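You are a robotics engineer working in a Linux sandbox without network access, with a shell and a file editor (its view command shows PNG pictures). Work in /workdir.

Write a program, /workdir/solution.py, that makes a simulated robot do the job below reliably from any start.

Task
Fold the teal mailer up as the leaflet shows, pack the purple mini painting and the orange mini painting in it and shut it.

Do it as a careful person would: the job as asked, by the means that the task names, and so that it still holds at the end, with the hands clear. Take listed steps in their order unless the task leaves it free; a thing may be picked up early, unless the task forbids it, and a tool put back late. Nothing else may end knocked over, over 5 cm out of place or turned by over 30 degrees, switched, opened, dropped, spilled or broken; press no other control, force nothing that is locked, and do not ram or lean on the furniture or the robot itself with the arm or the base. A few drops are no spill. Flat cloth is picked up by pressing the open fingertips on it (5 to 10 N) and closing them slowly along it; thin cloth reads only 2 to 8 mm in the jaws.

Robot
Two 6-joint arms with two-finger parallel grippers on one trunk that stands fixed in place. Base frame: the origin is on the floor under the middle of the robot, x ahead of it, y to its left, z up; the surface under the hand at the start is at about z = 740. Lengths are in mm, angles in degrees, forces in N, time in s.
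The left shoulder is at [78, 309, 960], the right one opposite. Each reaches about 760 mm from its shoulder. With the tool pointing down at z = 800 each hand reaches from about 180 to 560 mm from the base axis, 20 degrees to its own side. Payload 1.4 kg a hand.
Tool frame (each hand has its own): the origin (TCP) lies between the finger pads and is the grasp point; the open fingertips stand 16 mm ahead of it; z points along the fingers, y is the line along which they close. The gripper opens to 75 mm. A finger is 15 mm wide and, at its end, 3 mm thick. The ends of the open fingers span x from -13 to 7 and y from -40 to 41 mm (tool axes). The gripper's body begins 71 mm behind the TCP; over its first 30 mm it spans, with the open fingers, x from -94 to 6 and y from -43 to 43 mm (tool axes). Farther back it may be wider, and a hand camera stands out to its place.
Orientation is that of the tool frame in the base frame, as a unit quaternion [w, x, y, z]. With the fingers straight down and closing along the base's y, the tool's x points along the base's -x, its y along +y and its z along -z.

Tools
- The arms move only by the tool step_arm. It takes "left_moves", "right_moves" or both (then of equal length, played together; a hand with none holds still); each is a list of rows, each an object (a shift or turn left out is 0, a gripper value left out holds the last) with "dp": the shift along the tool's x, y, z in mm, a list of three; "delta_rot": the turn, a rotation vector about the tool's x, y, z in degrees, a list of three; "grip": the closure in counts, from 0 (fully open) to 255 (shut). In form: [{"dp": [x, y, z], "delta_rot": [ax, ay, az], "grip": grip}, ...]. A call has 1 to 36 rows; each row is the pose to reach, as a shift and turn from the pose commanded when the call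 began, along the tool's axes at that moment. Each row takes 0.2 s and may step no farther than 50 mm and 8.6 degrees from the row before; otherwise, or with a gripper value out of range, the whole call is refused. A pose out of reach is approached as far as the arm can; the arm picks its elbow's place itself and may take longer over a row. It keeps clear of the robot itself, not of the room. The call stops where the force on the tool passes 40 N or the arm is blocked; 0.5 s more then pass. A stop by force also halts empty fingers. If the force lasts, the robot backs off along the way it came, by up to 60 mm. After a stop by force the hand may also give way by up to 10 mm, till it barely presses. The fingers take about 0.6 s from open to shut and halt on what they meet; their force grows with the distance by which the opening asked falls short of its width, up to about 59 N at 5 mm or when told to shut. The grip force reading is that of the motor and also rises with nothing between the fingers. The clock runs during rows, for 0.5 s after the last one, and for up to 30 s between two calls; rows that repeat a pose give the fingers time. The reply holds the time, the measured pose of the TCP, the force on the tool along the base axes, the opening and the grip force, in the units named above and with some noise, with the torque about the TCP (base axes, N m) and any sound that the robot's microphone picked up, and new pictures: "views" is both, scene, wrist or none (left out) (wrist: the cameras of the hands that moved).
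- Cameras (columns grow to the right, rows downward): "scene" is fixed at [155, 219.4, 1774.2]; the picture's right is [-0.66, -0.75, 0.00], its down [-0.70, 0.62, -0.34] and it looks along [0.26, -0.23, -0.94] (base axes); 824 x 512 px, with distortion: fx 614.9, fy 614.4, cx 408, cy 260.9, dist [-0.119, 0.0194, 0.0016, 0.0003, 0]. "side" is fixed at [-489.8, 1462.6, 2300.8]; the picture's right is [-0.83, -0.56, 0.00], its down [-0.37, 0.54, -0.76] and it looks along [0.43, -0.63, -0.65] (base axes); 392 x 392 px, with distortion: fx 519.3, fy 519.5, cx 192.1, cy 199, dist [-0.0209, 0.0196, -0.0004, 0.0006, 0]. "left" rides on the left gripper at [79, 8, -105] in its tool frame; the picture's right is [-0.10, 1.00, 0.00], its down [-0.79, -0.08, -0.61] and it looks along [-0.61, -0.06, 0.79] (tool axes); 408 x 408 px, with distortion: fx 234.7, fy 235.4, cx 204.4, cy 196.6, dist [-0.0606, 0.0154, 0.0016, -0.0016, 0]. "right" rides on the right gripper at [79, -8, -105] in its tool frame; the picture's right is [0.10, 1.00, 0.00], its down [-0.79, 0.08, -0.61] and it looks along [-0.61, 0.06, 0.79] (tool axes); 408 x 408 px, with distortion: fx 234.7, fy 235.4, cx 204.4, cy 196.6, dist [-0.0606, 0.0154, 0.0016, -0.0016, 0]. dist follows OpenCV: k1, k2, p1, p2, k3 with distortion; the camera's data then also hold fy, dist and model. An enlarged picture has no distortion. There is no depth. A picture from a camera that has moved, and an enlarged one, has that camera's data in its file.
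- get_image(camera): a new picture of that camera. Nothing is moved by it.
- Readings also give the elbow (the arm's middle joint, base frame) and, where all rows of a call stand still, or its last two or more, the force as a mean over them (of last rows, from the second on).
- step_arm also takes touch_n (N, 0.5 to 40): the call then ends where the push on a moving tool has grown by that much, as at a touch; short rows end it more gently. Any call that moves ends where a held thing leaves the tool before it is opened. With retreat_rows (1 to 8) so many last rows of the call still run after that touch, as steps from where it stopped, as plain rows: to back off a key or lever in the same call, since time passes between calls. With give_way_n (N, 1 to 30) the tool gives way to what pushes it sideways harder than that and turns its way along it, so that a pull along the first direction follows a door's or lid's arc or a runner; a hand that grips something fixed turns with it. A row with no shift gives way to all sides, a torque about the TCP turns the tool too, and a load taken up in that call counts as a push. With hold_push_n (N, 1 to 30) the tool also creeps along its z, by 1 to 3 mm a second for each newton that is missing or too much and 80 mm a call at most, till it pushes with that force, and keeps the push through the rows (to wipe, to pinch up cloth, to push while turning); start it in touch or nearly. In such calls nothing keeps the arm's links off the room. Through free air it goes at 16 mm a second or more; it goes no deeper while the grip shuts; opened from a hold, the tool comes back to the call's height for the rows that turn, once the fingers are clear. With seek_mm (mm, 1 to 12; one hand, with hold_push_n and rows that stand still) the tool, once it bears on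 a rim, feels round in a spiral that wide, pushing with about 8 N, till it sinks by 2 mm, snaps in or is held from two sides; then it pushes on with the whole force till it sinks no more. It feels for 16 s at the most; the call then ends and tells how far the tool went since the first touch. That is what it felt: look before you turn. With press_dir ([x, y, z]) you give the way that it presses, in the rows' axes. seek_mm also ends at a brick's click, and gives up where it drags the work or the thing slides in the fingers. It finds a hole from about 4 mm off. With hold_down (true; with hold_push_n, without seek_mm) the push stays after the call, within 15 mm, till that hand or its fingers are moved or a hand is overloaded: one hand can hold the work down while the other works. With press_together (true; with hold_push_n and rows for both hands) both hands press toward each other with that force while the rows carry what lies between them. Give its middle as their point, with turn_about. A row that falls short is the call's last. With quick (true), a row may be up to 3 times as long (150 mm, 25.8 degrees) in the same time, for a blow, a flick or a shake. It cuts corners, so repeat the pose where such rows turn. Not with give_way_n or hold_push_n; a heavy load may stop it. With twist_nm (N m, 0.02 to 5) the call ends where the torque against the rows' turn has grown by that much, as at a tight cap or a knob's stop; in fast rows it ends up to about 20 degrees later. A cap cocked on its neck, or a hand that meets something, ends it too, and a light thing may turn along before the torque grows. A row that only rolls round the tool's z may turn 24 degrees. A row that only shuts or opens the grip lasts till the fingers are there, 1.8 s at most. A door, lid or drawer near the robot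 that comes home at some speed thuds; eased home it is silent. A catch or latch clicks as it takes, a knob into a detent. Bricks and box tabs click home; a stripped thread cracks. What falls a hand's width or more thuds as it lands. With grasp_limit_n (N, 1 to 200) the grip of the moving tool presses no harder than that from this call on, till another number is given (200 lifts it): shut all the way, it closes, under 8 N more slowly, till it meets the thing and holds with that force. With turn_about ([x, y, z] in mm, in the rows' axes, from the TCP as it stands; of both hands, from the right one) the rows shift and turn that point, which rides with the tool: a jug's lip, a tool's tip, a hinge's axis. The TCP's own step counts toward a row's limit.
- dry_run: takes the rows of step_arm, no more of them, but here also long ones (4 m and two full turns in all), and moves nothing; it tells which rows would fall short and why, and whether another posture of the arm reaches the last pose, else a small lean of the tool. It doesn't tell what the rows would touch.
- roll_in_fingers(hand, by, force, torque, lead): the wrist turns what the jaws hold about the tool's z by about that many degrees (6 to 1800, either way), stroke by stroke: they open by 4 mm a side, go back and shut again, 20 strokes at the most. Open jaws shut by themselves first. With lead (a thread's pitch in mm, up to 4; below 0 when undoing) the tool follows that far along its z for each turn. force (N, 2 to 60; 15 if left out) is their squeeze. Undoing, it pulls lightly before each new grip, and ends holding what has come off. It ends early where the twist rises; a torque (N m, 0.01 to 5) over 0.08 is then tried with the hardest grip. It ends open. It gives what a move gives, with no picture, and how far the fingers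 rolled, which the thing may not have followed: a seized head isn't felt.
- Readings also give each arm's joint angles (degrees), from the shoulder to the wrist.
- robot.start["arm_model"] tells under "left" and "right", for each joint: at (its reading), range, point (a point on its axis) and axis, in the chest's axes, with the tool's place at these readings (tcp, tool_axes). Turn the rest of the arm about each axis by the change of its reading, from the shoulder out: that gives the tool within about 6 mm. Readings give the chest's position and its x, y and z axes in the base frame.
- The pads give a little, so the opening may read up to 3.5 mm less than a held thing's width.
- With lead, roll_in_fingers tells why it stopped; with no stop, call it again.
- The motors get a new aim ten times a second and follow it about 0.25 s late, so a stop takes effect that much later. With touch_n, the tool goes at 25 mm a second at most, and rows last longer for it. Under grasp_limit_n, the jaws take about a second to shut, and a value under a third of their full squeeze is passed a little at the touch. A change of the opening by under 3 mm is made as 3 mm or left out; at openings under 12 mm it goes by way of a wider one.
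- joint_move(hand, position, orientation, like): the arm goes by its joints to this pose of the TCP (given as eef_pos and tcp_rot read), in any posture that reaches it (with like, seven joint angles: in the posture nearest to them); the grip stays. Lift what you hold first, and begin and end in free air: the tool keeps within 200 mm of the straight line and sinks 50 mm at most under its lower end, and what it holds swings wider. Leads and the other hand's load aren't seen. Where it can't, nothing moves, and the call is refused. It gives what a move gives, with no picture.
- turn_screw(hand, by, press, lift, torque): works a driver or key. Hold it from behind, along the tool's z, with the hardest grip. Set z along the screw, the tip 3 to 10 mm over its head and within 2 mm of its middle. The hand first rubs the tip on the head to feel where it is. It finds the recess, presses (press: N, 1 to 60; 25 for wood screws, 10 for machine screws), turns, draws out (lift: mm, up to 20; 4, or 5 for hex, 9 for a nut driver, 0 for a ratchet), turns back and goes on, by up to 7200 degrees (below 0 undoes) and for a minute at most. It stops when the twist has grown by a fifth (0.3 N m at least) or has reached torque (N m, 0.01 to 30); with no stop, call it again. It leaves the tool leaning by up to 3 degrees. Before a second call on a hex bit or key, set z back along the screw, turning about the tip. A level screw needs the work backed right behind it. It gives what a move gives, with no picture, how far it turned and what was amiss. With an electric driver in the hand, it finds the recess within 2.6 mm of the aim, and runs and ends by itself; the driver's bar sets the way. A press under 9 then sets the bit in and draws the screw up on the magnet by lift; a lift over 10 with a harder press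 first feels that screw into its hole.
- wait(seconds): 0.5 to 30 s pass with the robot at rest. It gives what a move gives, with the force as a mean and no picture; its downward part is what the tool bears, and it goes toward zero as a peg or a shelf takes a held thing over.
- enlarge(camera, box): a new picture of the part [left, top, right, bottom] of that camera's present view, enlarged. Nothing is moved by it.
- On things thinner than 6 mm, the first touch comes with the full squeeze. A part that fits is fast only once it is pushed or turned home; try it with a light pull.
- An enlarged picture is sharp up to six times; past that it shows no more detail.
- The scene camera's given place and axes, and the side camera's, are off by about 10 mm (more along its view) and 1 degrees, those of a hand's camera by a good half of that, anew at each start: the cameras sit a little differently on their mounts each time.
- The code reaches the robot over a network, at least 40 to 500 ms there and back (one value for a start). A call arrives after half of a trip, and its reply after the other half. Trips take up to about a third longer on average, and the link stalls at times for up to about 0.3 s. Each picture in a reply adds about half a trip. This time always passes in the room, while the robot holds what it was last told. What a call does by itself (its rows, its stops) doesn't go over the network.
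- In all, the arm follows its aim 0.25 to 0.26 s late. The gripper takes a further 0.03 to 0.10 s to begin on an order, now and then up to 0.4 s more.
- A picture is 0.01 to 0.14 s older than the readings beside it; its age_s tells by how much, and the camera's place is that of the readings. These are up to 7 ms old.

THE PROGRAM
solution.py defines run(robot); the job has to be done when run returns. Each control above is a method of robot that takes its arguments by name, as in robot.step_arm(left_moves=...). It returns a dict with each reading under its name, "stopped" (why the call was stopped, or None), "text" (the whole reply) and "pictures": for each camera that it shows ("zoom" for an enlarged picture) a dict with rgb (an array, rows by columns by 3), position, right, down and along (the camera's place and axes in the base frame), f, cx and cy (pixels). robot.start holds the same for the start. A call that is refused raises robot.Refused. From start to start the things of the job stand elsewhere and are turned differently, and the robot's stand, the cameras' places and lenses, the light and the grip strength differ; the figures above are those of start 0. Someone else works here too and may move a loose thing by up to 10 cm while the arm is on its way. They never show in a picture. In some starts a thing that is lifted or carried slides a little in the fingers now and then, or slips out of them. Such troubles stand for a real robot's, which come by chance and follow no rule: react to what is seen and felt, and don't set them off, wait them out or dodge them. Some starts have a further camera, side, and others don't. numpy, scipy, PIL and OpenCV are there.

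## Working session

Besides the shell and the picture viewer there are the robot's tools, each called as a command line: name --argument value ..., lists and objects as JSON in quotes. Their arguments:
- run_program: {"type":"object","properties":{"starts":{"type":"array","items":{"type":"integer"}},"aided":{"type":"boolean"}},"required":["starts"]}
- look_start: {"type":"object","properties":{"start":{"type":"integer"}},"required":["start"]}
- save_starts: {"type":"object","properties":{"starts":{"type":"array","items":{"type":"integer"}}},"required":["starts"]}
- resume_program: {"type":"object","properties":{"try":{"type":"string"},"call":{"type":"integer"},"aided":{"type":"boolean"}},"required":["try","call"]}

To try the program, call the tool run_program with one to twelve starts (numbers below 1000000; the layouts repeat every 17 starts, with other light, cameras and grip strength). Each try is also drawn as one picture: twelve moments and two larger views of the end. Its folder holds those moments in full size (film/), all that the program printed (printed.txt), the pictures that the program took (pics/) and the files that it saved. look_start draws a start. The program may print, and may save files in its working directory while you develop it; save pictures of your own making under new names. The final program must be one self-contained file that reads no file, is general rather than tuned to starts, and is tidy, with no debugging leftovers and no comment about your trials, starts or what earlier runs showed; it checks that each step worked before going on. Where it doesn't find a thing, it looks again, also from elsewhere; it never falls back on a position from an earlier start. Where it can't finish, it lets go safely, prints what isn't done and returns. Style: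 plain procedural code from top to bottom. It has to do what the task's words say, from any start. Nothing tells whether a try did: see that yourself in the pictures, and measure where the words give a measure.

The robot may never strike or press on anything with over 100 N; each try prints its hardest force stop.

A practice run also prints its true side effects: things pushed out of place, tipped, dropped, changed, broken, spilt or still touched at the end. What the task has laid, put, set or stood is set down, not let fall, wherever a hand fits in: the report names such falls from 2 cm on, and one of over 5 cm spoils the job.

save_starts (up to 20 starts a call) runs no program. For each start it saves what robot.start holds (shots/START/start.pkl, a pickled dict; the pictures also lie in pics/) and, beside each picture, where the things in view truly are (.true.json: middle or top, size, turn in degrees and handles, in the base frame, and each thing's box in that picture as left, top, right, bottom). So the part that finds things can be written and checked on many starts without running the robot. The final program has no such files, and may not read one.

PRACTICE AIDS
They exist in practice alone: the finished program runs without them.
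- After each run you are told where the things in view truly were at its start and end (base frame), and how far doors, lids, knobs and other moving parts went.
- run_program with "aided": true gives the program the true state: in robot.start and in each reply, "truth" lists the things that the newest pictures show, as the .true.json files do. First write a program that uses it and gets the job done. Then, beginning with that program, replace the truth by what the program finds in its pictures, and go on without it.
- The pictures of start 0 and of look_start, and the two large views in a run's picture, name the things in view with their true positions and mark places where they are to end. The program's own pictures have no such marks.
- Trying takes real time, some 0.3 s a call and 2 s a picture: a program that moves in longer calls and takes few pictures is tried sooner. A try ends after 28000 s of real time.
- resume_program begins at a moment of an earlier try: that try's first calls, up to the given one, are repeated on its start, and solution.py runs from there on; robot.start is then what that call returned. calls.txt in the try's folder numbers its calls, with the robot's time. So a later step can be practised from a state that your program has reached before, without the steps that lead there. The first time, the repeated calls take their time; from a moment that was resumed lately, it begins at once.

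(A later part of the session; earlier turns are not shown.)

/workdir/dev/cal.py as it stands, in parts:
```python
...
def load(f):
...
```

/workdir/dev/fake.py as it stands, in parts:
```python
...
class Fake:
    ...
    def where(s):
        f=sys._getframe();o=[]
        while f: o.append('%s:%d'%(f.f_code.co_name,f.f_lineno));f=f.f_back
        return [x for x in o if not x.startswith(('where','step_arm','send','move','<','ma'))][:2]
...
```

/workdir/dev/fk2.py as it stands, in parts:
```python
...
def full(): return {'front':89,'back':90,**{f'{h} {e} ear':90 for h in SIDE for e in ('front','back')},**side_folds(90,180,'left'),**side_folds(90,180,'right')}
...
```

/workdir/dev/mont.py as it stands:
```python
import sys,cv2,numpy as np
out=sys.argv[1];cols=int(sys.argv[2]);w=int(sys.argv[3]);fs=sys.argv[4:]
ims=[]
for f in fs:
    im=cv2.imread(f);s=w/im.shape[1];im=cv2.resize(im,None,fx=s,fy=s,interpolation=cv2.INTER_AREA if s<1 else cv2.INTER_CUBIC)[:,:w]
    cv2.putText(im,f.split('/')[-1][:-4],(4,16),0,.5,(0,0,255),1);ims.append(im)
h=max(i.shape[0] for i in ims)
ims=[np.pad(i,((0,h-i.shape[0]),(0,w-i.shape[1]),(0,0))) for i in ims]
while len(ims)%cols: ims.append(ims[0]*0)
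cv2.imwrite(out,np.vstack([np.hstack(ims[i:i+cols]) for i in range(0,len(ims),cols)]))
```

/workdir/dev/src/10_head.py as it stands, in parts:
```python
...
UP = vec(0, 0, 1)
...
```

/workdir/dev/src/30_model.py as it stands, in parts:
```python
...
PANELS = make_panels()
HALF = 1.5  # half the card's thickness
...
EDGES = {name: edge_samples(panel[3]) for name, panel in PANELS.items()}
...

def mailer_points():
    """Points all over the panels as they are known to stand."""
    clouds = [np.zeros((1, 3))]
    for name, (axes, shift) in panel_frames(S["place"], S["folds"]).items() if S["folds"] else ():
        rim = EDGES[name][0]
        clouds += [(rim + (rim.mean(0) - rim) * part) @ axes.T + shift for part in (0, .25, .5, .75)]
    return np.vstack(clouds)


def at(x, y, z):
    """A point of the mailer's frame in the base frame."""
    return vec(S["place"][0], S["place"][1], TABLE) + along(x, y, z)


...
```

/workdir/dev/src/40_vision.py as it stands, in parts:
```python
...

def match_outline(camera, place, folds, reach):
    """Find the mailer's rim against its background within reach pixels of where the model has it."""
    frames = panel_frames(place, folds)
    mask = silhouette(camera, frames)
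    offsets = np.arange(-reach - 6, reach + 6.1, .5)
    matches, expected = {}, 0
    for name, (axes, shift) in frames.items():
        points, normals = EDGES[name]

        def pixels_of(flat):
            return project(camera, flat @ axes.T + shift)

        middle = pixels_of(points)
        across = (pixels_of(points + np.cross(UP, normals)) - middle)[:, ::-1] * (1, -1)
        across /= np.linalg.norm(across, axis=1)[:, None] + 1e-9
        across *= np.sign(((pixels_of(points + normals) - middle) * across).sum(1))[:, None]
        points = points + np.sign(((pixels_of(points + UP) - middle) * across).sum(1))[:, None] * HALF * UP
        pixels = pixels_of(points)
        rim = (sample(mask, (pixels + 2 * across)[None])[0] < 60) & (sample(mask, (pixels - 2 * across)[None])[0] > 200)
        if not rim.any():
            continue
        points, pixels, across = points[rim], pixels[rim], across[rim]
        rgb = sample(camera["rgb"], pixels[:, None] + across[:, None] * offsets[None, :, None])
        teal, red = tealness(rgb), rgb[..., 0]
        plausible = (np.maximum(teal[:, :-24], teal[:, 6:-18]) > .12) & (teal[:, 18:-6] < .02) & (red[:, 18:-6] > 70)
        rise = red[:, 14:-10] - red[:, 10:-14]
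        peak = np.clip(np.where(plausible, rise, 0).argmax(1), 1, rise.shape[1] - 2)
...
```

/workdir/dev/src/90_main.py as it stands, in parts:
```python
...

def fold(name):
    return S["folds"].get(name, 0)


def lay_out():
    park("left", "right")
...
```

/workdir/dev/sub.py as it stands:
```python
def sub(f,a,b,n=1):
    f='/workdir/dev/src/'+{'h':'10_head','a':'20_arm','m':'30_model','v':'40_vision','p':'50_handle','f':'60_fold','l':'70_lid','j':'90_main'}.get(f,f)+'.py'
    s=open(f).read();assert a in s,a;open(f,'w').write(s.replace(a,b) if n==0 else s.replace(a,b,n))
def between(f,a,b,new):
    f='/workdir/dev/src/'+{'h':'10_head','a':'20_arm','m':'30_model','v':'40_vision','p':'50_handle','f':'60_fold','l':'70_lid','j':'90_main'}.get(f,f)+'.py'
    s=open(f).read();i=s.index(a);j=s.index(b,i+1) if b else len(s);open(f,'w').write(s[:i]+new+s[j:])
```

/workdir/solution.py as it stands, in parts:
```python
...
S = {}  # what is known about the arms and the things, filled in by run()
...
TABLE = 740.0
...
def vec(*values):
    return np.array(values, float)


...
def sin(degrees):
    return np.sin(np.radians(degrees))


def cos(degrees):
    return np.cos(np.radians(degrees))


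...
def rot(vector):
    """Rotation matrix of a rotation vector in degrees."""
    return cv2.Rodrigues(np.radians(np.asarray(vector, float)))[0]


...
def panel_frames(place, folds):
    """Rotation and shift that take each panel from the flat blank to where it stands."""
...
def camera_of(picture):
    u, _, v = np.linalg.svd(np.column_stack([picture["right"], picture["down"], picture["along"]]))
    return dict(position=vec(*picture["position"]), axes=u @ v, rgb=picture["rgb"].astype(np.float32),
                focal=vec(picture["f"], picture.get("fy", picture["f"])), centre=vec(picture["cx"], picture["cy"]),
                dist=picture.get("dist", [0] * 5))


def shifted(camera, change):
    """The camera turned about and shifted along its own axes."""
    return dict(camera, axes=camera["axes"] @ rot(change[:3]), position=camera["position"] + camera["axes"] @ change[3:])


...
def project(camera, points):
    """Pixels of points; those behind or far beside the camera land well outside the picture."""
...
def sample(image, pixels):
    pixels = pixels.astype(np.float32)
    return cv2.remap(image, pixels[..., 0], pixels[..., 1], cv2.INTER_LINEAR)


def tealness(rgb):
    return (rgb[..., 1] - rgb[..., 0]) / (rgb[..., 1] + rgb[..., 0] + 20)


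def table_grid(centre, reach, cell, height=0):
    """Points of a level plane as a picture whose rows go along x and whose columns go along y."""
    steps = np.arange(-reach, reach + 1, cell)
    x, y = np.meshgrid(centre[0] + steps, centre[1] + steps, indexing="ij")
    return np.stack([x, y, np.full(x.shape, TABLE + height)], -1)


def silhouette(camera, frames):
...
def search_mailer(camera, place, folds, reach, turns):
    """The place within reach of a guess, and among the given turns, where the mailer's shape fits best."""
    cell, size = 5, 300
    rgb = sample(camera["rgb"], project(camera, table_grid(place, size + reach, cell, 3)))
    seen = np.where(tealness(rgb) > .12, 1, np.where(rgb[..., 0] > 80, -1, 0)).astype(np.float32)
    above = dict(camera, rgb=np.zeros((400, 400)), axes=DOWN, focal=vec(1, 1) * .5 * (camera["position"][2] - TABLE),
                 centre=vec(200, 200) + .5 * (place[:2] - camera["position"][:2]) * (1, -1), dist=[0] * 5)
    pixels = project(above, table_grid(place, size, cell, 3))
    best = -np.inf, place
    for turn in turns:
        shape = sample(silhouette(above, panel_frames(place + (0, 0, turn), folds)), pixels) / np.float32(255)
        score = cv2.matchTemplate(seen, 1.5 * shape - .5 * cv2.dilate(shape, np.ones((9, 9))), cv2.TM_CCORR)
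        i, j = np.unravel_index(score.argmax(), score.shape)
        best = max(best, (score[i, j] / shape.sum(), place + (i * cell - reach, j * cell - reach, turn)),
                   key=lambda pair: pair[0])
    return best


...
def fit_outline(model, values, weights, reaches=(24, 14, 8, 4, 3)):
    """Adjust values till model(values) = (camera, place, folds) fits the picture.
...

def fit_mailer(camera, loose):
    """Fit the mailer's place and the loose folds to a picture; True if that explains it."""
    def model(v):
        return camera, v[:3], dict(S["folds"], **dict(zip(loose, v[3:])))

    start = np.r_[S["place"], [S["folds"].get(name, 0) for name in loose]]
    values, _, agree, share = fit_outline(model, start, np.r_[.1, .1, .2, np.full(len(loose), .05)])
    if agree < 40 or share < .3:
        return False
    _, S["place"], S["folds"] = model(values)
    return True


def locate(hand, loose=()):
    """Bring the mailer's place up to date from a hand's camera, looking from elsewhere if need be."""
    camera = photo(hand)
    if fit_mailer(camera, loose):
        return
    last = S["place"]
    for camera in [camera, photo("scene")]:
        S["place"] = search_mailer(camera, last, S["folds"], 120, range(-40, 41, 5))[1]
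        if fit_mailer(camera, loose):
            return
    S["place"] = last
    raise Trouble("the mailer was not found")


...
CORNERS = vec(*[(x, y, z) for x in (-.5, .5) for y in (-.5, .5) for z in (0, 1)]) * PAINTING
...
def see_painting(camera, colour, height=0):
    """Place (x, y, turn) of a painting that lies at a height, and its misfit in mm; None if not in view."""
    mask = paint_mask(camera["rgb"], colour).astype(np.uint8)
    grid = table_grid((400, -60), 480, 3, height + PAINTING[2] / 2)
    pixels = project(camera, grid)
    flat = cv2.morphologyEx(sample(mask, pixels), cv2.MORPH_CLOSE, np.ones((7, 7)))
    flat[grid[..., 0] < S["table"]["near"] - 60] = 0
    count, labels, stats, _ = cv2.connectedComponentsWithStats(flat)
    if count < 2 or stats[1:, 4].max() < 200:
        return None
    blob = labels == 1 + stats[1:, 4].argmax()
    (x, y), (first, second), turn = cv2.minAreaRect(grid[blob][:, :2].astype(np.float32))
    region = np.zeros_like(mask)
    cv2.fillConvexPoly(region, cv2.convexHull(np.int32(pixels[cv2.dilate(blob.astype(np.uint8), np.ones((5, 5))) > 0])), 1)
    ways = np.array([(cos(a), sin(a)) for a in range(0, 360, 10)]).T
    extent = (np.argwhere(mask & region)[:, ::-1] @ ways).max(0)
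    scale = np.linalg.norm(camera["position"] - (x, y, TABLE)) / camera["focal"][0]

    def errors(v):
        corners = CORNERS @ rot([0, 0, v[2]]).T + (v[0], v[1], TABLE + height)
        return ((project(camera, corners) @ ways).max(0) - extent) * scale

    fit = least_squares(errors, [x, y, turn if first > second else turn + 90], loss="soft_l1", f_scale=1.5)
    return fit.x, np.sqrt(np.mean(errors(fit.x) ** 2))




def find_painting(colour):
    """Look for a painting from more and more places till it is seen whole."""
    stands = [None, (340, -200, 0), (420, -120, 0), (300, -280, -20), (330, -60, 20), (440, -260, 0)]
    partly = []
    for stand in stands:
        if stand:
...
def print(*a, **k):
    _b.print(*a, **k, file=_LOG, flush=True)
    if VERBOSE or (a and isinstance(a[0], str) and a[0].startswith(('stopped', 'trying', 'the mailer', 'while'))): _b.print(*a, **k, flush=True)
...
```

```bash
cd /workdir/runs; cut -c1-230 073_start6/log.txt | sed 's/\[[0-9]*:F[^]]*\]/./g' | sed -n 5,70p; grep -a -o "\[[0-9]*:F[^]]*\]" 073_start0/log.txt | sed -n 13,45p | tr -d '\n'; echo;  cut -c1-230 073_start2/log.txt | sed 's/\[[0-9]*:F[^]]*\]/./g' | sed -n 7,40p
```

```text
== ck s2 84 t117
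===== laying the orange painting aside real 84 cpu 11 
trying again, as the blank could not be slid into place
== ck s3 146 t201
===== laying the blank out real 162 cpu 17 
  see [345.8  31.  -89.6] {}
  T205 seen box [356.0, 29.0, 742.0] -89.0 0 
   t230 r [82.4 79.9  0.8] e[ 1.  -1.  -2.2] o50.0/8.3
   t244 r [79.9 81.4  1. ] e[-1.6  0.5 -2. ] o49.0/8.6
  T244 pinch box [356.0, 31.0, 742.0] -89.0 0 RBE=34
  see [345.3  33.  -89.2] {'right back ear': 6}
  T257 seen box [356.0, 31.0, 742.0] -89.0 0 RBE=14
   t283 r [80.5 82.6  1. ] e[-0.1  0.6 -2. ] o51.0/9.5
   t296 r [78.1 84.2  0.6] e[-2.5  2.2 -2.4] o47.8/9.0
  T296 pinch box [357.0, 32.0, 742.0] -89.0 0 RBE=50
  see [346.   34.2 -88.9] {'right back ear': 22}
  T310 seen box [357.0, 32.0, 742.0] -89.0 0 RBE=22
   t323 r [96.2 92.4 12.8] e[-1.5  0.4  3.3] o2.5/21.0
  T323 grip box [356.0, 46.0, 742.0] -88.0 0 RBE=31
   t335 r [97.5 65.2 37.5] e[-0.2 -5.1  2.4] o2.5/21.6
  T335 held box [354.0, 47.0, 741.0] -90.0 0 BW=51 RBE=30
  T340 rest box [354.0, 46.0, 742.0] -88.0 0 BW=23 RBE=27
  see [344.9  47.4 -88.6] {'back': 25, 'right back ear': 26}
  T344 seen box [354.0, 46.0, 742.0] -88.0 0 BW=23 RBE=27
   t368 r [73.8 98.2  6. ] e[ 0.8  0.2 -0. ] o75.0/0.0
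  T368 in box [354.0, 46.0, 741.0] -88.0 0 BW=23 RBE=27
...........   t386 r [76.7 54.6 50.3] e[3.7 1.4 1.
  T386 held box [353.0, 47.0, 742.0] -89.0 0 BW=96 RBE=26 RLW=-19
  T395 rest box [353.0, 47.0, 741.0] -89.0 0 BW=48 RBE=26 RLW=-8
  see [343.5  48.6 -89.2] {'back': 49, 'right back ear': 26}
  T404 seen box [353.0, 47.0, 741.0] -89.0 0 BW=48 RBE=26 RLW=-8
== ck s4 237 t404
===== lifting the back wall real 339 cpu 19 
  see [343.   48.3 -89.2] {'back': 49}
  T406 seen box [353.0, 47.0, 741.0] -89.0 0 BW=48 RBE=26 RLW=-8
trying again, as the blank could not be slid into place
  see [364.3  37.  -79.6] {'back': 48}
  T494 seen box [374.0, 36.0, 742.0] -79.0 0 BW=46 RBE=26 RLW=-8
trying again, as the blank could not be slid into place
  see [395.6  22.8 -89.6] {'back': 46}
  T586 seen box [406.0, 22.0, 742.0] -89.0 0 BW=44 RBE=26 RLW=-8
   t607 r [ 70.1 -53.6   2.4] e[-2.7 -0.1 -0.6] o59.2/6.1
   t626 r [ 72.2 -51.7   1.5] e[-0.6  1.7 -1.5] o58.8/13.0
  T626 pinch box [408.0, 22.0, 741.0] -89.0 0 BW=44 FW=42 RBE=26 RLW=-8
  see [397.9  22.2 -88.9] {'front': 15, 'back': 46}
  T636 seen box [408.0, 22.0, 741.0] -89.0 0 BW=44 FW=18 RBE=26 RLW=-8
   t661 r [  70.3 -101.6    2.4] e[ 5.9 10.5  0.4] o74.5/0.1
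  T661 in box [408.0, 22.0, 741.0] -89.0 0 BW=44 FW=20 RBE=26 RFE=28 RLW=-8
............[90:F3.1 e-12,27
  T688 held box [410.0, 21.0, 741.0] -87.0 0 BW=44 FW=43 RBE=26 RFE=12 RLW=-8
  T697 rest box [410.0, 21.0, 741.0] -87.0 0 BW=44 FW=43 RBE=26 RFE=12 RLW=-8
  see [400.7  22.3 -87.9] {'front': 87, 'back': 46}
  T711 seen box [410.0, 21.0, 741.0] -87.0 0 BW=44 FW=43 RBE=26 RFE=12 RLW=-8
== ck s5 451 t711
===== folding the front wall up real 574 cpu 26 
  see [400.6  22.3 -87.9] {'back': 46, 'right back ear': 27}
  T712 seen box [410.0, 21.0, 741.0] -87.0 0 BW=44 FW=43 RBE=26 RFE=12 RLW=-8
trying again, as the right arm can't reach a waypoint
  see [400.2  26.5 -88.1] {'back': 45, 'right back ear': 23}
  T742 seen box [410.0, 22.0, 742.0] -87.0 0 BW=44 FW=43 RBE=26 RFE=12 RLW=-8
trying again, as the right arm can't reach a waypoint
  see [399.6  24.6 -88.3] {'back': 46, 'right back ear': 26}
  T770 seen box [409.0, 24.0, 742.0] -88.0 0 BW=44 FW=43 RBE=26 RFE=12 RLW=-8
stopped, as the right arm can't reach a waypoint
not done: folding the back wall up; folding the right ears in; folding the left ears in; setting the end walls upright; locking the right side; locking the left side; packing the purple painting; packing the orange painting; foldi
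[35:F0.9 e-0,0,1][43:F1.0 e0,0,-1][51:F1.3 e1,-3,-3][59:F1.6 e1,-4,-3][59:F1.9 e2,-4,-3][59:F2.2 e1,-3,-2][67:F2.6 e2,-5,-4][67:F2.9 e2,-4,-3][67:F3.2 e2,-3,-3][75:F3.4 e1,-3,-3][83:F3.6 e2,-3,-4][91:F3.6 e2,-2,-4][99:F3.5 e-4,7,8][106:F2.8 e-4,19,15][114:F1.5 e2,4,-3][122:F0.6 e2,-0,-5][130:F0.0 e1,-2,-4][138:F0.0 e-0,-2,-2][146:F0.0 e-1,-2,-0][50:F0.8 e-3,-3,-2][59:F0.4 e-2,-3,2][69:F0.8 e-1,1,-3][78:F0.5 e0,-2,-3][88:F0.1 e-0,-3,-1][97:F0.2 e0,1,-1][106:F0.6 e-1,3,2][116:F1.0 e-1,3,3][125:F0.8 e6,-3,-2][135:F1.0 e6,-3,0][144:F1.6 e-1,1,4]
== ck s3 141 t205
===== laying the blank out real 168 cpu 14 
  see [307.9  18.2 -88.3] {}
  T212 seen box [303.0, 22.0, 742.0] -87.0 0 
   t239 r [81.4 80.7  1. ] e[-0.6  0.1 -2. ] o53.0/10.8
   t254 r [82.4 79.5  1.9] e[ 0.4 -1.1 -1.1] o48.8/10.8
  T254 pinch box [303.0, 22.0, 742.0] -87.0 0 RBE=41
  see [306.8  18.5 -88.1] {'right back ear': 6}
  T268 seen box [303.0, 23.0, 742.0] -87.0 0 RBE=14
   t296 r [81.  80.9  1. ] e[-0.7 -0.1 -2. ] o51.7/9.5
   t311 r [81.1 80.4  1.6] e[-0.6 -0.6 -1.4] o47.1/9.7
  T311 pinch box [303.0, 23.0, 742.0] -87.0 0 RBE=59
  see [306.7  19.  -88.2] {'right back ear': 26}
  T325 seen box [303.0, 23.0, 742.0] -87.0 0 RBE=25
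   t340 r [98.2 93.5 10.3] e[0.4 1.5 0.9] o2.3/23.3
  T340 grip box [300.0, 27.0, 742.0] -87.0 0 RBE=32
   t351 r [99.2 64.7 36.7] e[ 1.5 -5.7  1.5] o2.5/22.2
  T351 held box [295.0, 28.0, 741.0] -88.0 0 BW=51 RBE=31
  T357 rest box [298.0, 28.0, 741.0] -86.0 0 BW=24 RBE=32
  see [303.2  23.  -87.9] {'back': 25, 'right back ear': 32}
  T361 seen box [298.0, 28.0, 741.0] -86.0 0 BW=24 RBE=32
   t383 r [74.6 97.4  4.1] e[ 1.6 -0.7 -1.6] o75.0/0.2
  T383 in box [298.0, 28.0, 741.0] -86.0 0 BW=24 RBE=32
...........   t401 r [73.8 55.6 53.5] e[0.8 2.5 4.4] 
  T401 held box [297.0, 28.0, 742.0] -87.0 0 BW=95 RBE=31 RLW=-8
  T411 rest box [297.0, 28.0, 741.0] -87.0 0 BW=49 RBE=31
  see [302.1  23.7 -88.1] {'back': 50, 'right back ear': 31}
  T420 seen box [297.0, 28.0, 741.0] -87.0 0 BW=49 RBE=31
== ck s4 239 t420
===== lifting the back wall real 355 cpu 17 
  see [302.4  24.1 -88.1] {'back': 50}
  T421 seen box [297.0, 28.0, 741.0] -87.0 0 BW=49 RBE=31
trying again, as no corners of the blank can be reached
  see [301.7  23.6 -88.1] {'back': 50}
```

```bash
cd /workdir/runs; ls 073_start0/pics | grep png | tr '\n' ' '; sed -n 218,262p 073_start0/calls.txt | awk '{printf "%s:%s:%s ",$1,$2,substr($4,1,4)}'
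```

```text
000_left.png 000_right.png 000_scene.png 000_side.png 002_left.png 003_right.png 004_scene.png 007_left.png 009_left.png 012_left.png 014_left.png 017_left.png 019_left.png 022_left.png 024_left.png 027_left.png 031_right.png 033_right.png 036_right.png 038_right.png 041_right.png 043_right.png 046_right.png 048_right.png 051_right.png 055_left.png 056_right.png 057_scene.png 058_right.png 059_right.png 060_scene.png 061_right.png 063_right.png 080_right.png 081_scene.png 083_right.png 084_scene.png 085_right.png 086_scene.png 088_right.png 089_scene.png 091_right.png 092_right.png 093_scene.png 094_right.png 096_right.png 113_right.png 114_scene.png 116_right.png 118_right.png 131_right.png 134_right.png 143_right.png 147_right.png 149_right.png 166_zoom.png 172_right.png 175_right.png 191_zoom.png 197_right.png 207_zoom.png 211_zoom.png 215_zoom.png 217_right.png 232_zoom.png 247_zoom.png 252_zoom.png 255_right.png 258_right.png 260_right.png 268_right.png 270_right.png 279_right.png 281_right.png 289_right.png 292_right.png 300_right.png 302_right.png 311_right.png 313_right.png 321_right.png 334_right.png 336_right.png 344_right.png 346_right.png 355_right.png 357_right.png 365_right.png 367_right.png 376_right.png 378_right.png 386_right.png 388_right.png 400_right.png 412_right.png 415_right.png 432_zoom.png 437_right.png 439_right.png 449_right.png 452_right.png 453_scene.png 469_zoom.png 474_right.png 490_zoom.png 511_zoom.png 517_zoom.png 521_right.png 523_right.png 542_right.png 562_right.png 570_zoom.png 583_zoom.png 589_zoom.png 592_right.png 218:396.4:step 219:402.0:step 220:402.2:get_ 221:403.6:step 222:403.9:get_ 223:406.7:step 224:406.9:get_ 225:408.2:step 226:409.2:step 227:410.1:step 228:411.1:step 229:412.4:step 230:415.8:step 231:418.3:step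 232:418.5:get_ 233:420.1:step 234:420.3:get_ 235:421.6:step 236:422.8:step 237:423.7:step 238:424.7:step 239:426.0:step 240:429.6:step 241:432.1:step 242:432.4:get_ 243:433.9:step 244:434.1:get_ 245:435.5:step 246:436.5:step 247:437.4:step 248:438.4:step 249:439.7:step 250:443.1:step 251:445.6:step 252:445.9:get_ 253:447.4:step 254:447.6:get_ 255:449.0:step 256:449.9:step 257:450.9:step 258:451.8:step 259:453.1:step 260:456.7:step 261:459.2:step 262:459.5:get_ 
```

```bash
cd /workdir/runs/073_start0; python3 ../../dev/mont.py /tmp/m.png 4 408 pics/{255,260,268,270,279,281,437,474}_right.png pics/{490,511}_zoom.png pics/521_right.png ../073_start3/film/03*
```

```text
(no output)
```

View /tmp/m.png

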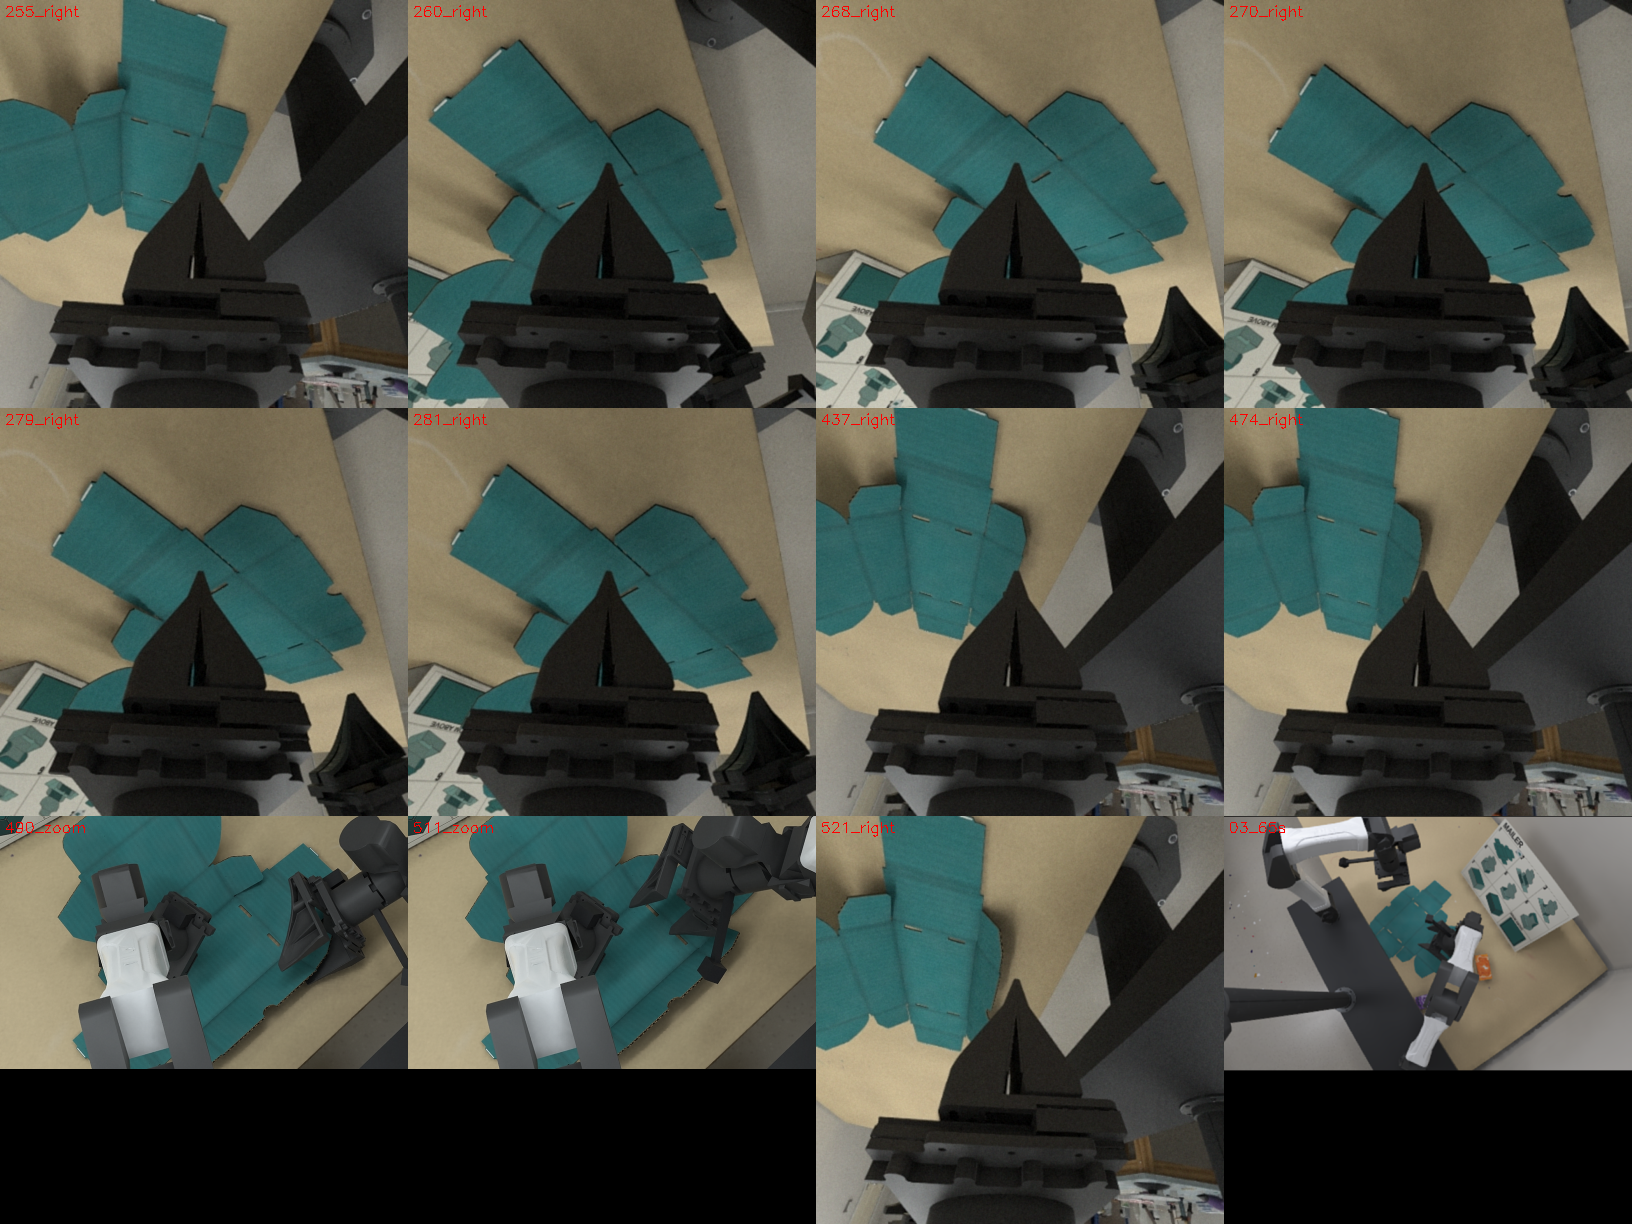

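```bash
cd /workdir/runs/073_start3; ls pics | sed -n 1,200p | tail -42 | tr '\n' ' '; python3 ../../dev/mont.py /tmp/m.png 4 408 $(ls pics/*.png | sed -n '29,36p'); cat ../073_start0/pics/521_right.json | head -c 900
```

```text
112_scene.json 112_scene.png 114_right.json 114_right.png 116_right.json 116_right.png 117_scene.json 117_scene.png 119_right.json 119_right.png 133_right.json 133_right.png 134_scene.json 134_scene.png 135_right.json 135_right.png 136_scene.json 136_scene.png 137_right.json 137_right.png 138_scene.json 138_scene.png 140_right.json 140_right.png 142_right.json 142_right.png 143_scene.json 143_scene.png 145_right.json 145_right.png 147_right.json 147_right.png 148_scene.json 148_scene.png 150_right.json 150_right.png 152_right.json 152_right.png 153_scene.json 153_scene.png 155_right.json 155_right.png {"position": [309.4, -264.0, 1002.0], "right": [-0.9576, -0.2586, -0.1274], "down": [-0.2617, 0.5944, 0.7604], "along": [-0.1209, 0.7615, -0.6368], "f": 234.7, "cx": 204.4, "cy": 196.6, "fy": 235.4, "dist": [-0.0606, 0.0154, 0.0016, -0.0016, 0], "model": "radial", "age_s": 0.112}
```

View /tmp/m.png

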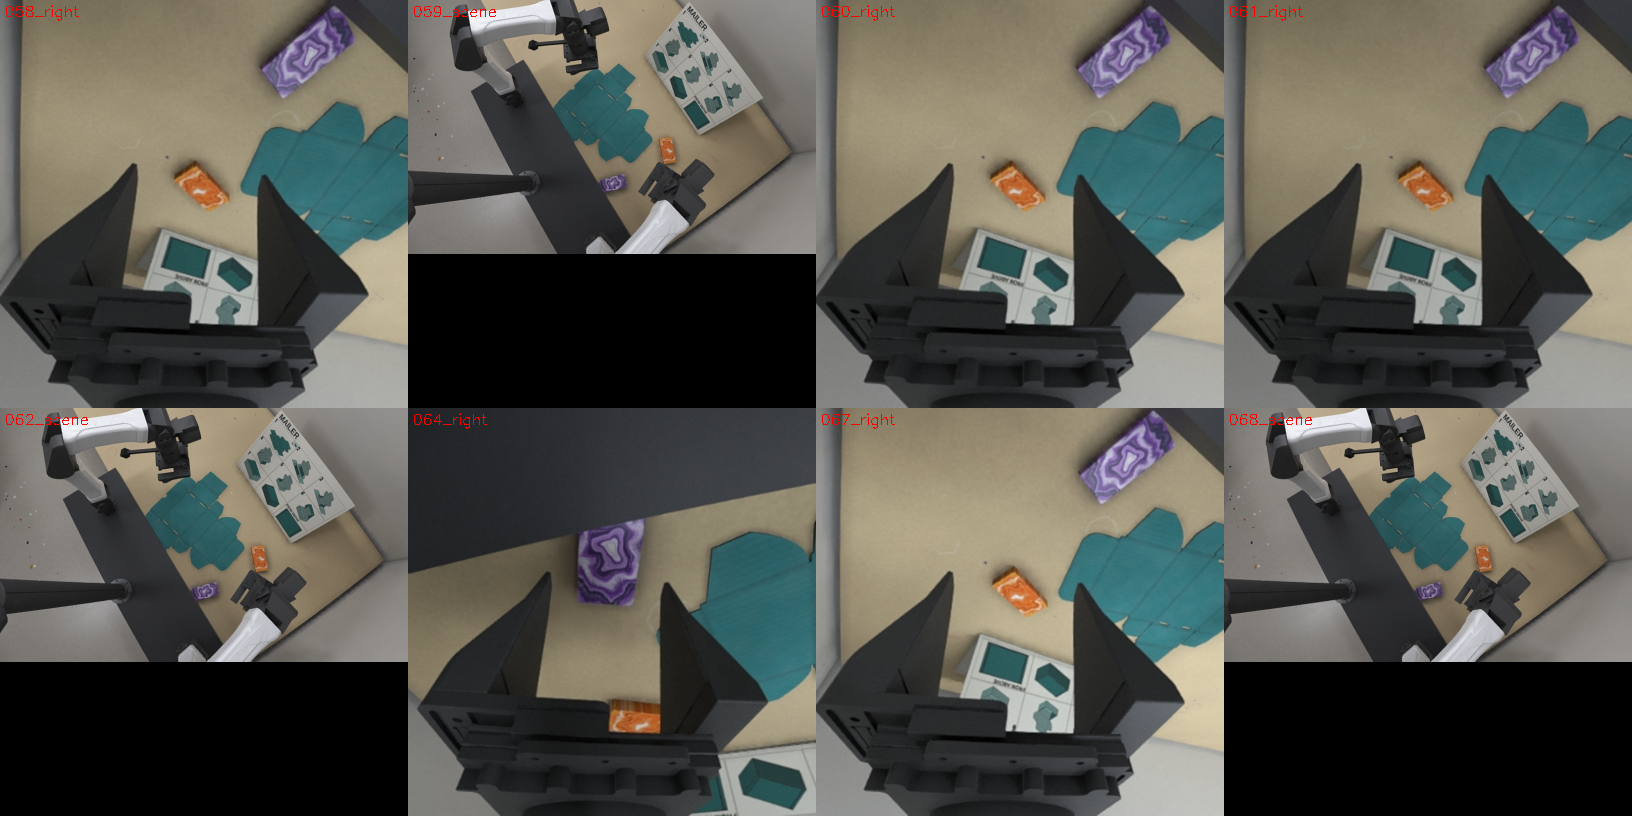

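```bash
cd /workdir/dev; rm -f ../solution.py; python3 - <<'EOF'
from sub import *
# --- vision
sub('v','''def table_grid(''','''def card_vote(rgb):
    """1 where a pixel shows teal card, -1 where it shows something else, 0 where it is too dark to tell."""
    return np.where(tealness(rgb) > .12, 1, np.where(rgb[..., 0] > 80, -1, 0)).astype(np.float32)


def table_grid(''')
sub('v','''    rgb = sample(camera["rgb"], project(camera, table_grid(place, size + reach, cell, 3)))
    seen = np.where(tealness(rgb) > .12, 1, np.where(rgb[..., 0] > 80, -1, 0)).astype(np.float32)
''','''    seen = card_vote(sample(camera["rgb"], project(camera, table_grid(place, size + reach, cell, 3))))
''')
between('v','def fit_mailer(','def locate(','''def scan_fold(camera, place, folds, name):
    """The angle of a fold at which the mailer's shape covers the most teal and the least else."""
    vote = card_vote(camera["rgb"])

    def score(angle):
        covered = silhouette(camera, panel_frames(place, dict(folds, **{name: angle}))) > 0
        return vote[covered].sum() - 2 * abs(angle - folds.get(name, 0))

    rough = max(range(-8, 113, 8), key=score)
    return max(range(rough - 6, rough + 7, 2), key=score)


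def fit_mailer(camera, loose):
    """Fit the mailer's place and the loose folds to a picture; True if that explains it."""
    def model(v):
        return camera, v[:3], dict(S["folds"], **dict(zip(loose, v[3:])))

    values = np.r_[S["place"], [S["folds"].get(name, 0) for name in loose]]
    weights = np.r_[.1, .1, .2, np.full(len(loose), .05)]
    values, _, agree, share = fit_outline(model, values, weights)
    if loose and agree >= 40:
        for index, name in enumerate(loose):
            values[3 + index] = scan_fold(camera, values[:3], dict(model(values)[2], **{name: S["folds"].get(name, 0)}), name)
        values, _, agree, share = fit_outline(model, values, weights, (8, 4, 3))
    if agree < 40 or share < .3:
        return False
    _, S["place"], S["folds"] = model(values)
    return True


''')
between('v','    ways = np.array([(cos(a)',None,'''    ways = np.array([(cos(a), sin(a)) for a in range(0, 360, 10)]).T
    spots = np.argwhere(mask & region)[:, ::-1]
    extent = (spots @ ways).max(0)
    beyond = sample(camera["rgb"], (spots[(spots @ ways).argmax(0)] + 4 * ways.T)[None])[0]
    hidden = np.ptp(beyond, axis=1) < .18 * beyond.max(1) + 3
    scale = np.linalg.norm(camera["position"] - (x, y, TABLE)) / camera["focal"][0]

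    def errors(v):
        """Where the robot or the picture's edge hides a side, the painting may reach farther than it is seen to."""
        corners = CORNERS @ rot([0, 0, v[2]]).T + (v[0], v[1], TABLE + height)
        excess = ((project(camera, corners) @ ways).max(0) - extent) * scale
        return np.where(hidden & (excess > 0), .01 * excess, excess)

    fit = min((least_squares(errors, [x, y, turn + quarter], loss="soft_l1", f_scale=1.5) for quarter in (0, 90)),
              key=lambda result: result.cost)
    return fit.x, np.sqrt(np.mean(fit.fun ** 2)) + 20 * max(0, hidden.mean() - .55)


''')
sub('v','(x, y), (first, second), turn = cv2','(x, y), _, turn = cv2')
EOF
cat > t4.py <<'EOF'
from fake import *
import json,pickle,time,importlib
from PIL import Image
def cam(f,ckname=None):
    j=json.load(open(f[:-4]+'.json'));j['rgb']=np.array(Image.open(f).convert('RGB'));return camera_of(j)
if __name__=='__main__':
  for f,place,tf,start in [
    ('073_start0/pics/437',(402,20,-91),{'back':46,'front':17,'right back ear':23},{'front':20}),
    ('073_start0/pics/437',(402,20,-91),{'back':46,'front':17,'right back ear':23},{'front':0}),
    ('073_start0/pics/474',(403,19,-90),{'back':46,'front':36,'right back ear':23},{'front':20}),
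    ('073_start0/pics/521',(405,19,-89),{'back':46,'front':48,'right back ear':23},{'front':84}),
    ('073_start0/pics/172',(355,22,-90),{'right back ear':8},{'right back ear':16}),
    ('073_start0/pics/197',(355,23,-90),{'right back ear':17},{'right back ear':16}),
    ('073_start0/pics/197',(355,23,-90),{'right back ear':17},{'right back ear':0}),
    ('073_start0/pics/592',(403,20,-90),{'back':79,'front':48,'right back ear':4},{'back':84,'front':89,'right back ear':22}),]:
    c=cam('../runs/'+f+'_right.png');p=vec(*place)
    r=search_mailer(c,p,tf,40,range(-8,9,4))[1];turn=rot([0,0,p[2]-r[2]]);c=dict(c,axes=turn@c['axes'],position=turn@(c['position']-vec(*r[:2],0))+vec(*p[:2],0))
    v,_,a,s=fit_outline(lambda v:(shifted(c,v),p,tf),np.zeros(6),.02);c=shifted(c,v)
    S['place']=p+(3,-3,1);S['folds']=dict(tf,**start);t=time.time();ok=fit_mailer(c,list(start))
    print(f,a,round(s,2),ok,S['place']-p,{n:(round(S['folds'][n]),tf[n]) for n in start},round(time.time()-t,1))
  S['table']=dict(near=90)
  for n in ('058_right','059_scene','064_right'):
    print(n,[see_painting(cam(f'../runs/073_start3/pics/{n}.png'),k) for k in ('purple','orange')])
EOF
python3 t4.py
```

```text
073_start0/pics/437 180 0.68 True [ 0.  0. -0.] {'front': (-5, 17)} 0.2
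073_start0/pics/437 180 0.68 True [ 0.  0. -0.] {'front': (-5, 17)} 0.2
073_start0/pics/474 172 0.66 True [ 0.  0. -0.] {'front': (35, 36)} 0.2
073_start0/pics/521 181 0.7 True [ 0.  0. -0.] {'front': (48, 48)} 0.2
073_start0/pics/172 235 0.71 True [ 0. -0. -0.] {'right back ear': (-1, 8)} 0.2
073_start0/pics/197 235 0.69 True [-0. -0.  0.] {'right back ear': (17, 17)} 0.2
073_start0/pics/197 235 0.69 True [0. 0. 0.] {'right back ear': (17, 17)} 0.2
073_start0/pics/592 207 0.77 True [-0.  0. -0.] {'back': (79, 79), 'front': (49, 48), 'right back ear': (4, 4)} 0.4
058_right [(array([ 204., -166.,  163.]), np.float64(2.3123299126973995)), (array([ 459., -174.,   62.]), np.float64(4.839281224654452))]
059_scene [(array([ 206., -181.,  163.]), np.float64(1.1299527788671446)), (array([ 463., -191.,   64.]), np.float64(1.7919599946402633))]
064_right [(array([ 199., -164.,  163.]), np.float64(0.6270425836177437)), (array([ 460., -175.,   56.]), np.float64(4.323101483500526))]
```

```bash
cd /workdir/dev; cat > t5.py <<'EOF'
from t4 import *
def overlay(c,p,folds,centre,w,out,k=6):
    u,v=project(c,centre);im=cv2.resize(np.uint8(c['rgb'][...,::-1]),None,fx=k,fy=k,interpolation=cv2.INTER_CUBIC)
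    for fo,col in folds:
      for n,(R,t) in panel_frames(p,fo).items():
        kk=vec(*PANELS[n][3]);P=np.c_[kk,np.full(len(kk),3)]@R.T+t
        cv2.polylines(im,[np.int32(((project(c,P)+.5)*k-.5)*8)],True,col,1,cv2.LINE_AA,3)
    cv2.imwrite(out,im[int(max(0,v-w))*k:int(v+w)*k,int(max(0,u-w))*k:int(u+w)*k])
if __name__=='__main__':
  for i,(f,place,tf,alt,ce) in enumerate([
    ('073_start0/pics/437',(402,20,-91),{'back':46,'front':17,'right back ear':23},{'front':-5},(90,-90,0)),
    ('073_start0/pics/172',(355,22,-90),{'right back ear':8},{'right back ear':-1},(110,85,0))]):
    c=cam('../runs/'+f+'_right.png');p=vec(*place)
    r=search_mailer(c,p,tf,40,range(-8,9,4))[1];turn=rot([0,0,p[2]-r[2]]);c=dict(c,axes=turn@c['axes'],position=turn@(c['position']-vec(*r[:2],0))+vec(*p[:2],0))
    v,_,a,s=fit_outline(lambda v:(shifted(c,v),p,tf),np.zeros(6),.02);c=shifted(c,v);S['place']=p
    print(rot([0,0,-p[2]])@(c['position']-at(0,0,0)))
    overlay(c,p,[(tf,(0,0,255)),(dict(tf,**alt),(255,0,0))],at(*ce),60,f'/tmp/o{i}.png')
EOF
python3 t5.py; python3 mont.py /tmp/m.png 2 720 /tmp/o0.png /tmp/o1.png
```

```text
[287. -92. 270.]
[289. -47. 270.]
```

View /tmp/m.png

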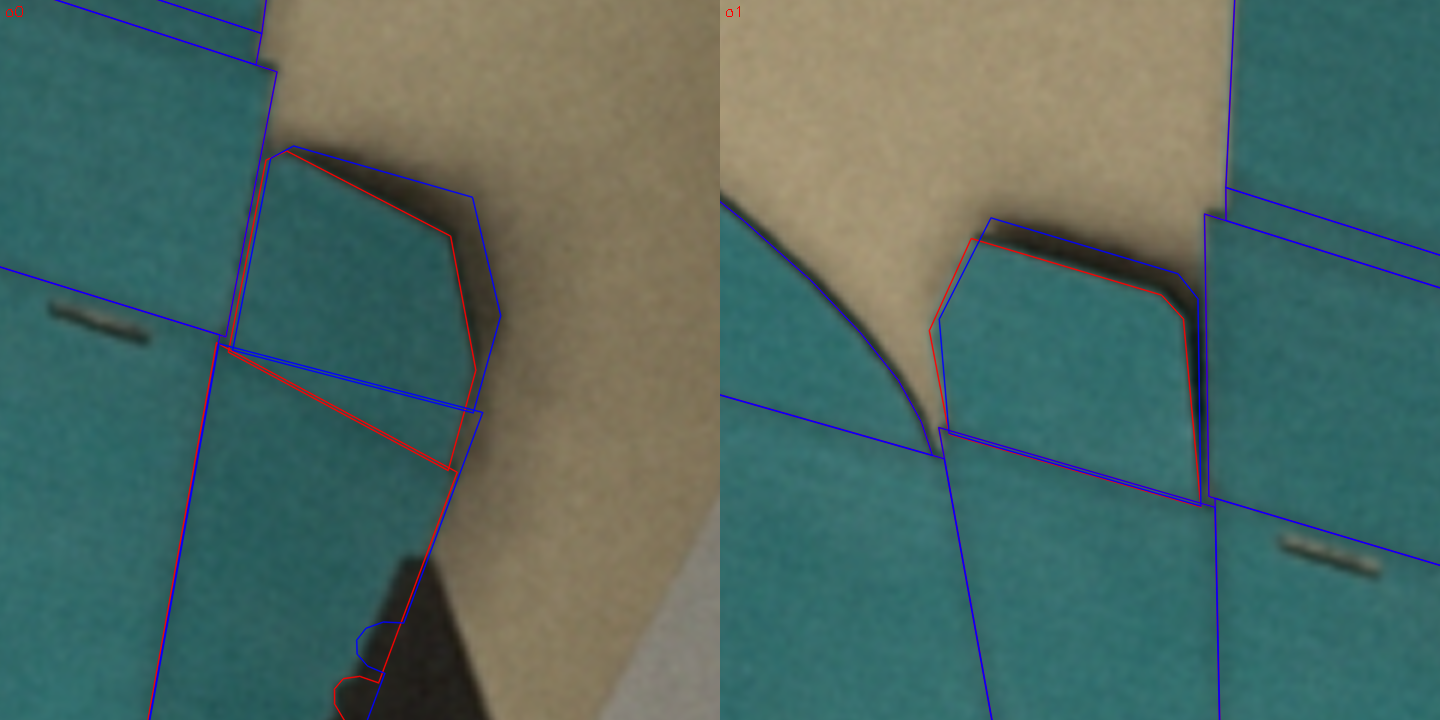

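```bash
cd /workdir/dev; python3 - <<'EOF'
from sub import *
sub('v','''def match_outline(''','''def rim_pixels(camera, name, axes, shift):
    """Where the middle of a panel's rim lies in a picture, and the directions across it, outward."""
    points, normals = EDGES[name]
    middle, onward, outward = (project(camera, flat @ axes.T + shift)
                               for flat in (points, points + np.cross(UP, normals), points + normals))
    across = (onward - middle)[:, ::-1] * (1, -1)
    across /= np.linalg.norm(across, axis=1)[:, None] + 1e-9
    return middle, across * np.sign(((outward - middle) * across).sum(1))[:, None]


def match_outline(''')
between('v','''        points, normals = EDGES[name]

        def pixels_of''','''        rim = (sample(mask''','''        middle, across = rim_pixels(camera, name, axes, shift)
        upper = project(camera, (EDGES[name][0] + UP) @ axes.T + shift)
        points = EDGES[name][0] + np.sign(((upper - middle) * across).sum(1))[:, None] * HALF * UP
        pixels = project(camera, points @ axes.T + shift)
''')
between('v','def scan_fold(','def locate(','''def hangs_on(name, ancestor):
    return name is not None and (name == ancestor or hangs_on(PANELS[name][0], ancestor))


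def scan_fold(camera, name):
    """The angle of a fold at which the teal faces that it moves end where the picture's teal ends."""
    teal = np.clip(tealness(camera["rgb"]) / .25, 0, 1)

    def score(angle):
        total = -.03 * abs(angle - fold(name))
        for part, (axes, shift) in panel_frames(S["place"], dict(S["folds"], **{name: angle})).items():
            if hangs_on(part, name):
                facing = np.sign((camera["position"] - shift) @ axes[:, 2])
                pixels, across = rim_pixels(camera, part, axes, shift + facing * HALF * axes[:, 2])
                total += (sample(teal, (pixels - 1.5 * across)[None]) - sample(teal, (pixels + 1.5 * across)[None])).sum()
        return total

    SCORES[name] = [score(a) for a in range(-6, 121)]
    return float(max(range(-6, 121), key=score))


def fit_mailer(camera, loose):
    """Fit the mailer's place and the loose folds to a picture; True if that explains it."""
    def model(v):
        return camera, v[:3], dict(S["folds"], **dict(zip(loose, v[3:])))

    before = S["place"], dict(S["folds"])
    values = np.r_[S["place"], [fold(name) for name in loose]]
    values, _, agree, share = fit_outline(model, values, np.r_[.1, .1, .2, np.full(len(loose), .05)])
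    S["place"] = values[:3]
    if loose and agree >= 40:
        for name in loose:
            S["folds"][name] = scan_fold(camera, name)
        S["place"], _, agree, share = fit_outline(lambda v: (camera, v, S["folds"]), S["place"], vec(.1, .1, .2), (6, 3))
    if agree < 40 or share < .3:
        S["place"], S["folds"] = before
        return False
    return True


SCORES = {}
''')
sub('j','''def fold(name):
    return S["folds"].get(name, 0)


''','')
sub('m','''def mailer_points():''','''def fold(name):
    return S["folds"].get(name, 0)


def mailer_points():''')
EOF
sed -i 's/,round(time.time()-t,1))/,round(time.time()-t,1),peaks(start))/; s/^if __name__/def peaks(names):\n    o={}\n    for n in names:\n        s=np.array(SCORES[n]);i=s.argmax();far=abs(np.arange(len(s))-i)>8;j=np.where(far,s,-9).argmax();o[n[:9]]="%.0f vs %.0f@%d"%(s[i],s[j],j-6)\n    return o\nif __name__/' t4.py; python3 t4.py | head -8; ls ../runs/055_start11/pics | grep -v json | tail -12 | tr '\n' ' '; tail -12 ../runs/055_start11/printed.txt | cut -c1-200
```

```text
073_start0/pics/437 180 0.68 True [-0. -0. -0.] {'front': (17, 17)} 0.3 {'front': '31 vs 17@8'}
073_start0/pics/437 180 0.68 True [-0. -0. -0.] {'front': (17, 17)} 0.3 {'front': '31 vs 17@8'}
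073_start0/pics/474 172 0.66 True [ 0.  0. -0.] {'front': (35, 36)} 0.3 {'front': '39 vs 12@95'}
073_start0/pics/521 181 0.7 True [ 0.  0. -0.] {'front': (48, 48)} 0.3 {'front': '38 vs 13@94'}
073_start0/pics/172 235 0.71 True [ 0.  0. -0.] {'right back ear': (7, 8)} 0.3 {'right bac': '21 vs 10@-2'}
073_start0/pics/197 235 0.69 True [ 0.  0. -0.] {'right back ear': (17, 17)} 0.3 {'right bac': '24 vs 12@8'}
073_start0/pics/197 235 0.69 True [ 0. -0. -0.] {'right back ear': (17, 17)} 0.3 {'right bac': '23 vs 12@8'}
073_start0/pics/592 207 0.77 True [-0.  0.  0.] {'back': (78, 79), 'front': (49, 48), 'right back ear': (5, 4)} 0.8 {'back': '69 vs 10@69', 'front': '40 vs 14@94', 'right bac': '18 vs 3@14'}
494_zoom.png 501_right.png 503_right.png 517_zoom.png 523_right.png 524_scene.png 525_zoom.png   File "solution.py", line 1059, in hold_down
    travel({hand: raised(waypoint, 45)})
    ~~~~~~^^^^^^^^^^^^^^^^^^^^^^^^^^^^^^
  File "solution.py", line 383, in travel
    move({hand: route(hand, goal) for hand, goal in goals.items()}, step=36, turn=7, grasp_limit_n=200)
    ~~~~^^^^^^^^^^^^^^^^^^^^^^^^^^^^^^^^^^^^^^^^^^^^^^^^^^^^^^^^^^^^^^^^^^^^^^^^^^^^^^^^^^^^^^^^^^^^^^^
  File "solution.py", line 276, in move
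    send({hand: own + own[-1:] * dwell for hand, own in rows.items()}, **options)
    ~~~~^^^^^^^^^^^^^^^^^^^^^^^^^^^^^^^^^^^^^^^^^^^^^^^^^^^^^^^^^^^^^^^^^^^^^^^^^
  File "solution.py", line 248, in send
    raise Trouble("a move was cut short: %s" % (reply["stopped"] or "out of reach"))
<run_path>.Trouble: a move was cut short: out of reach
```

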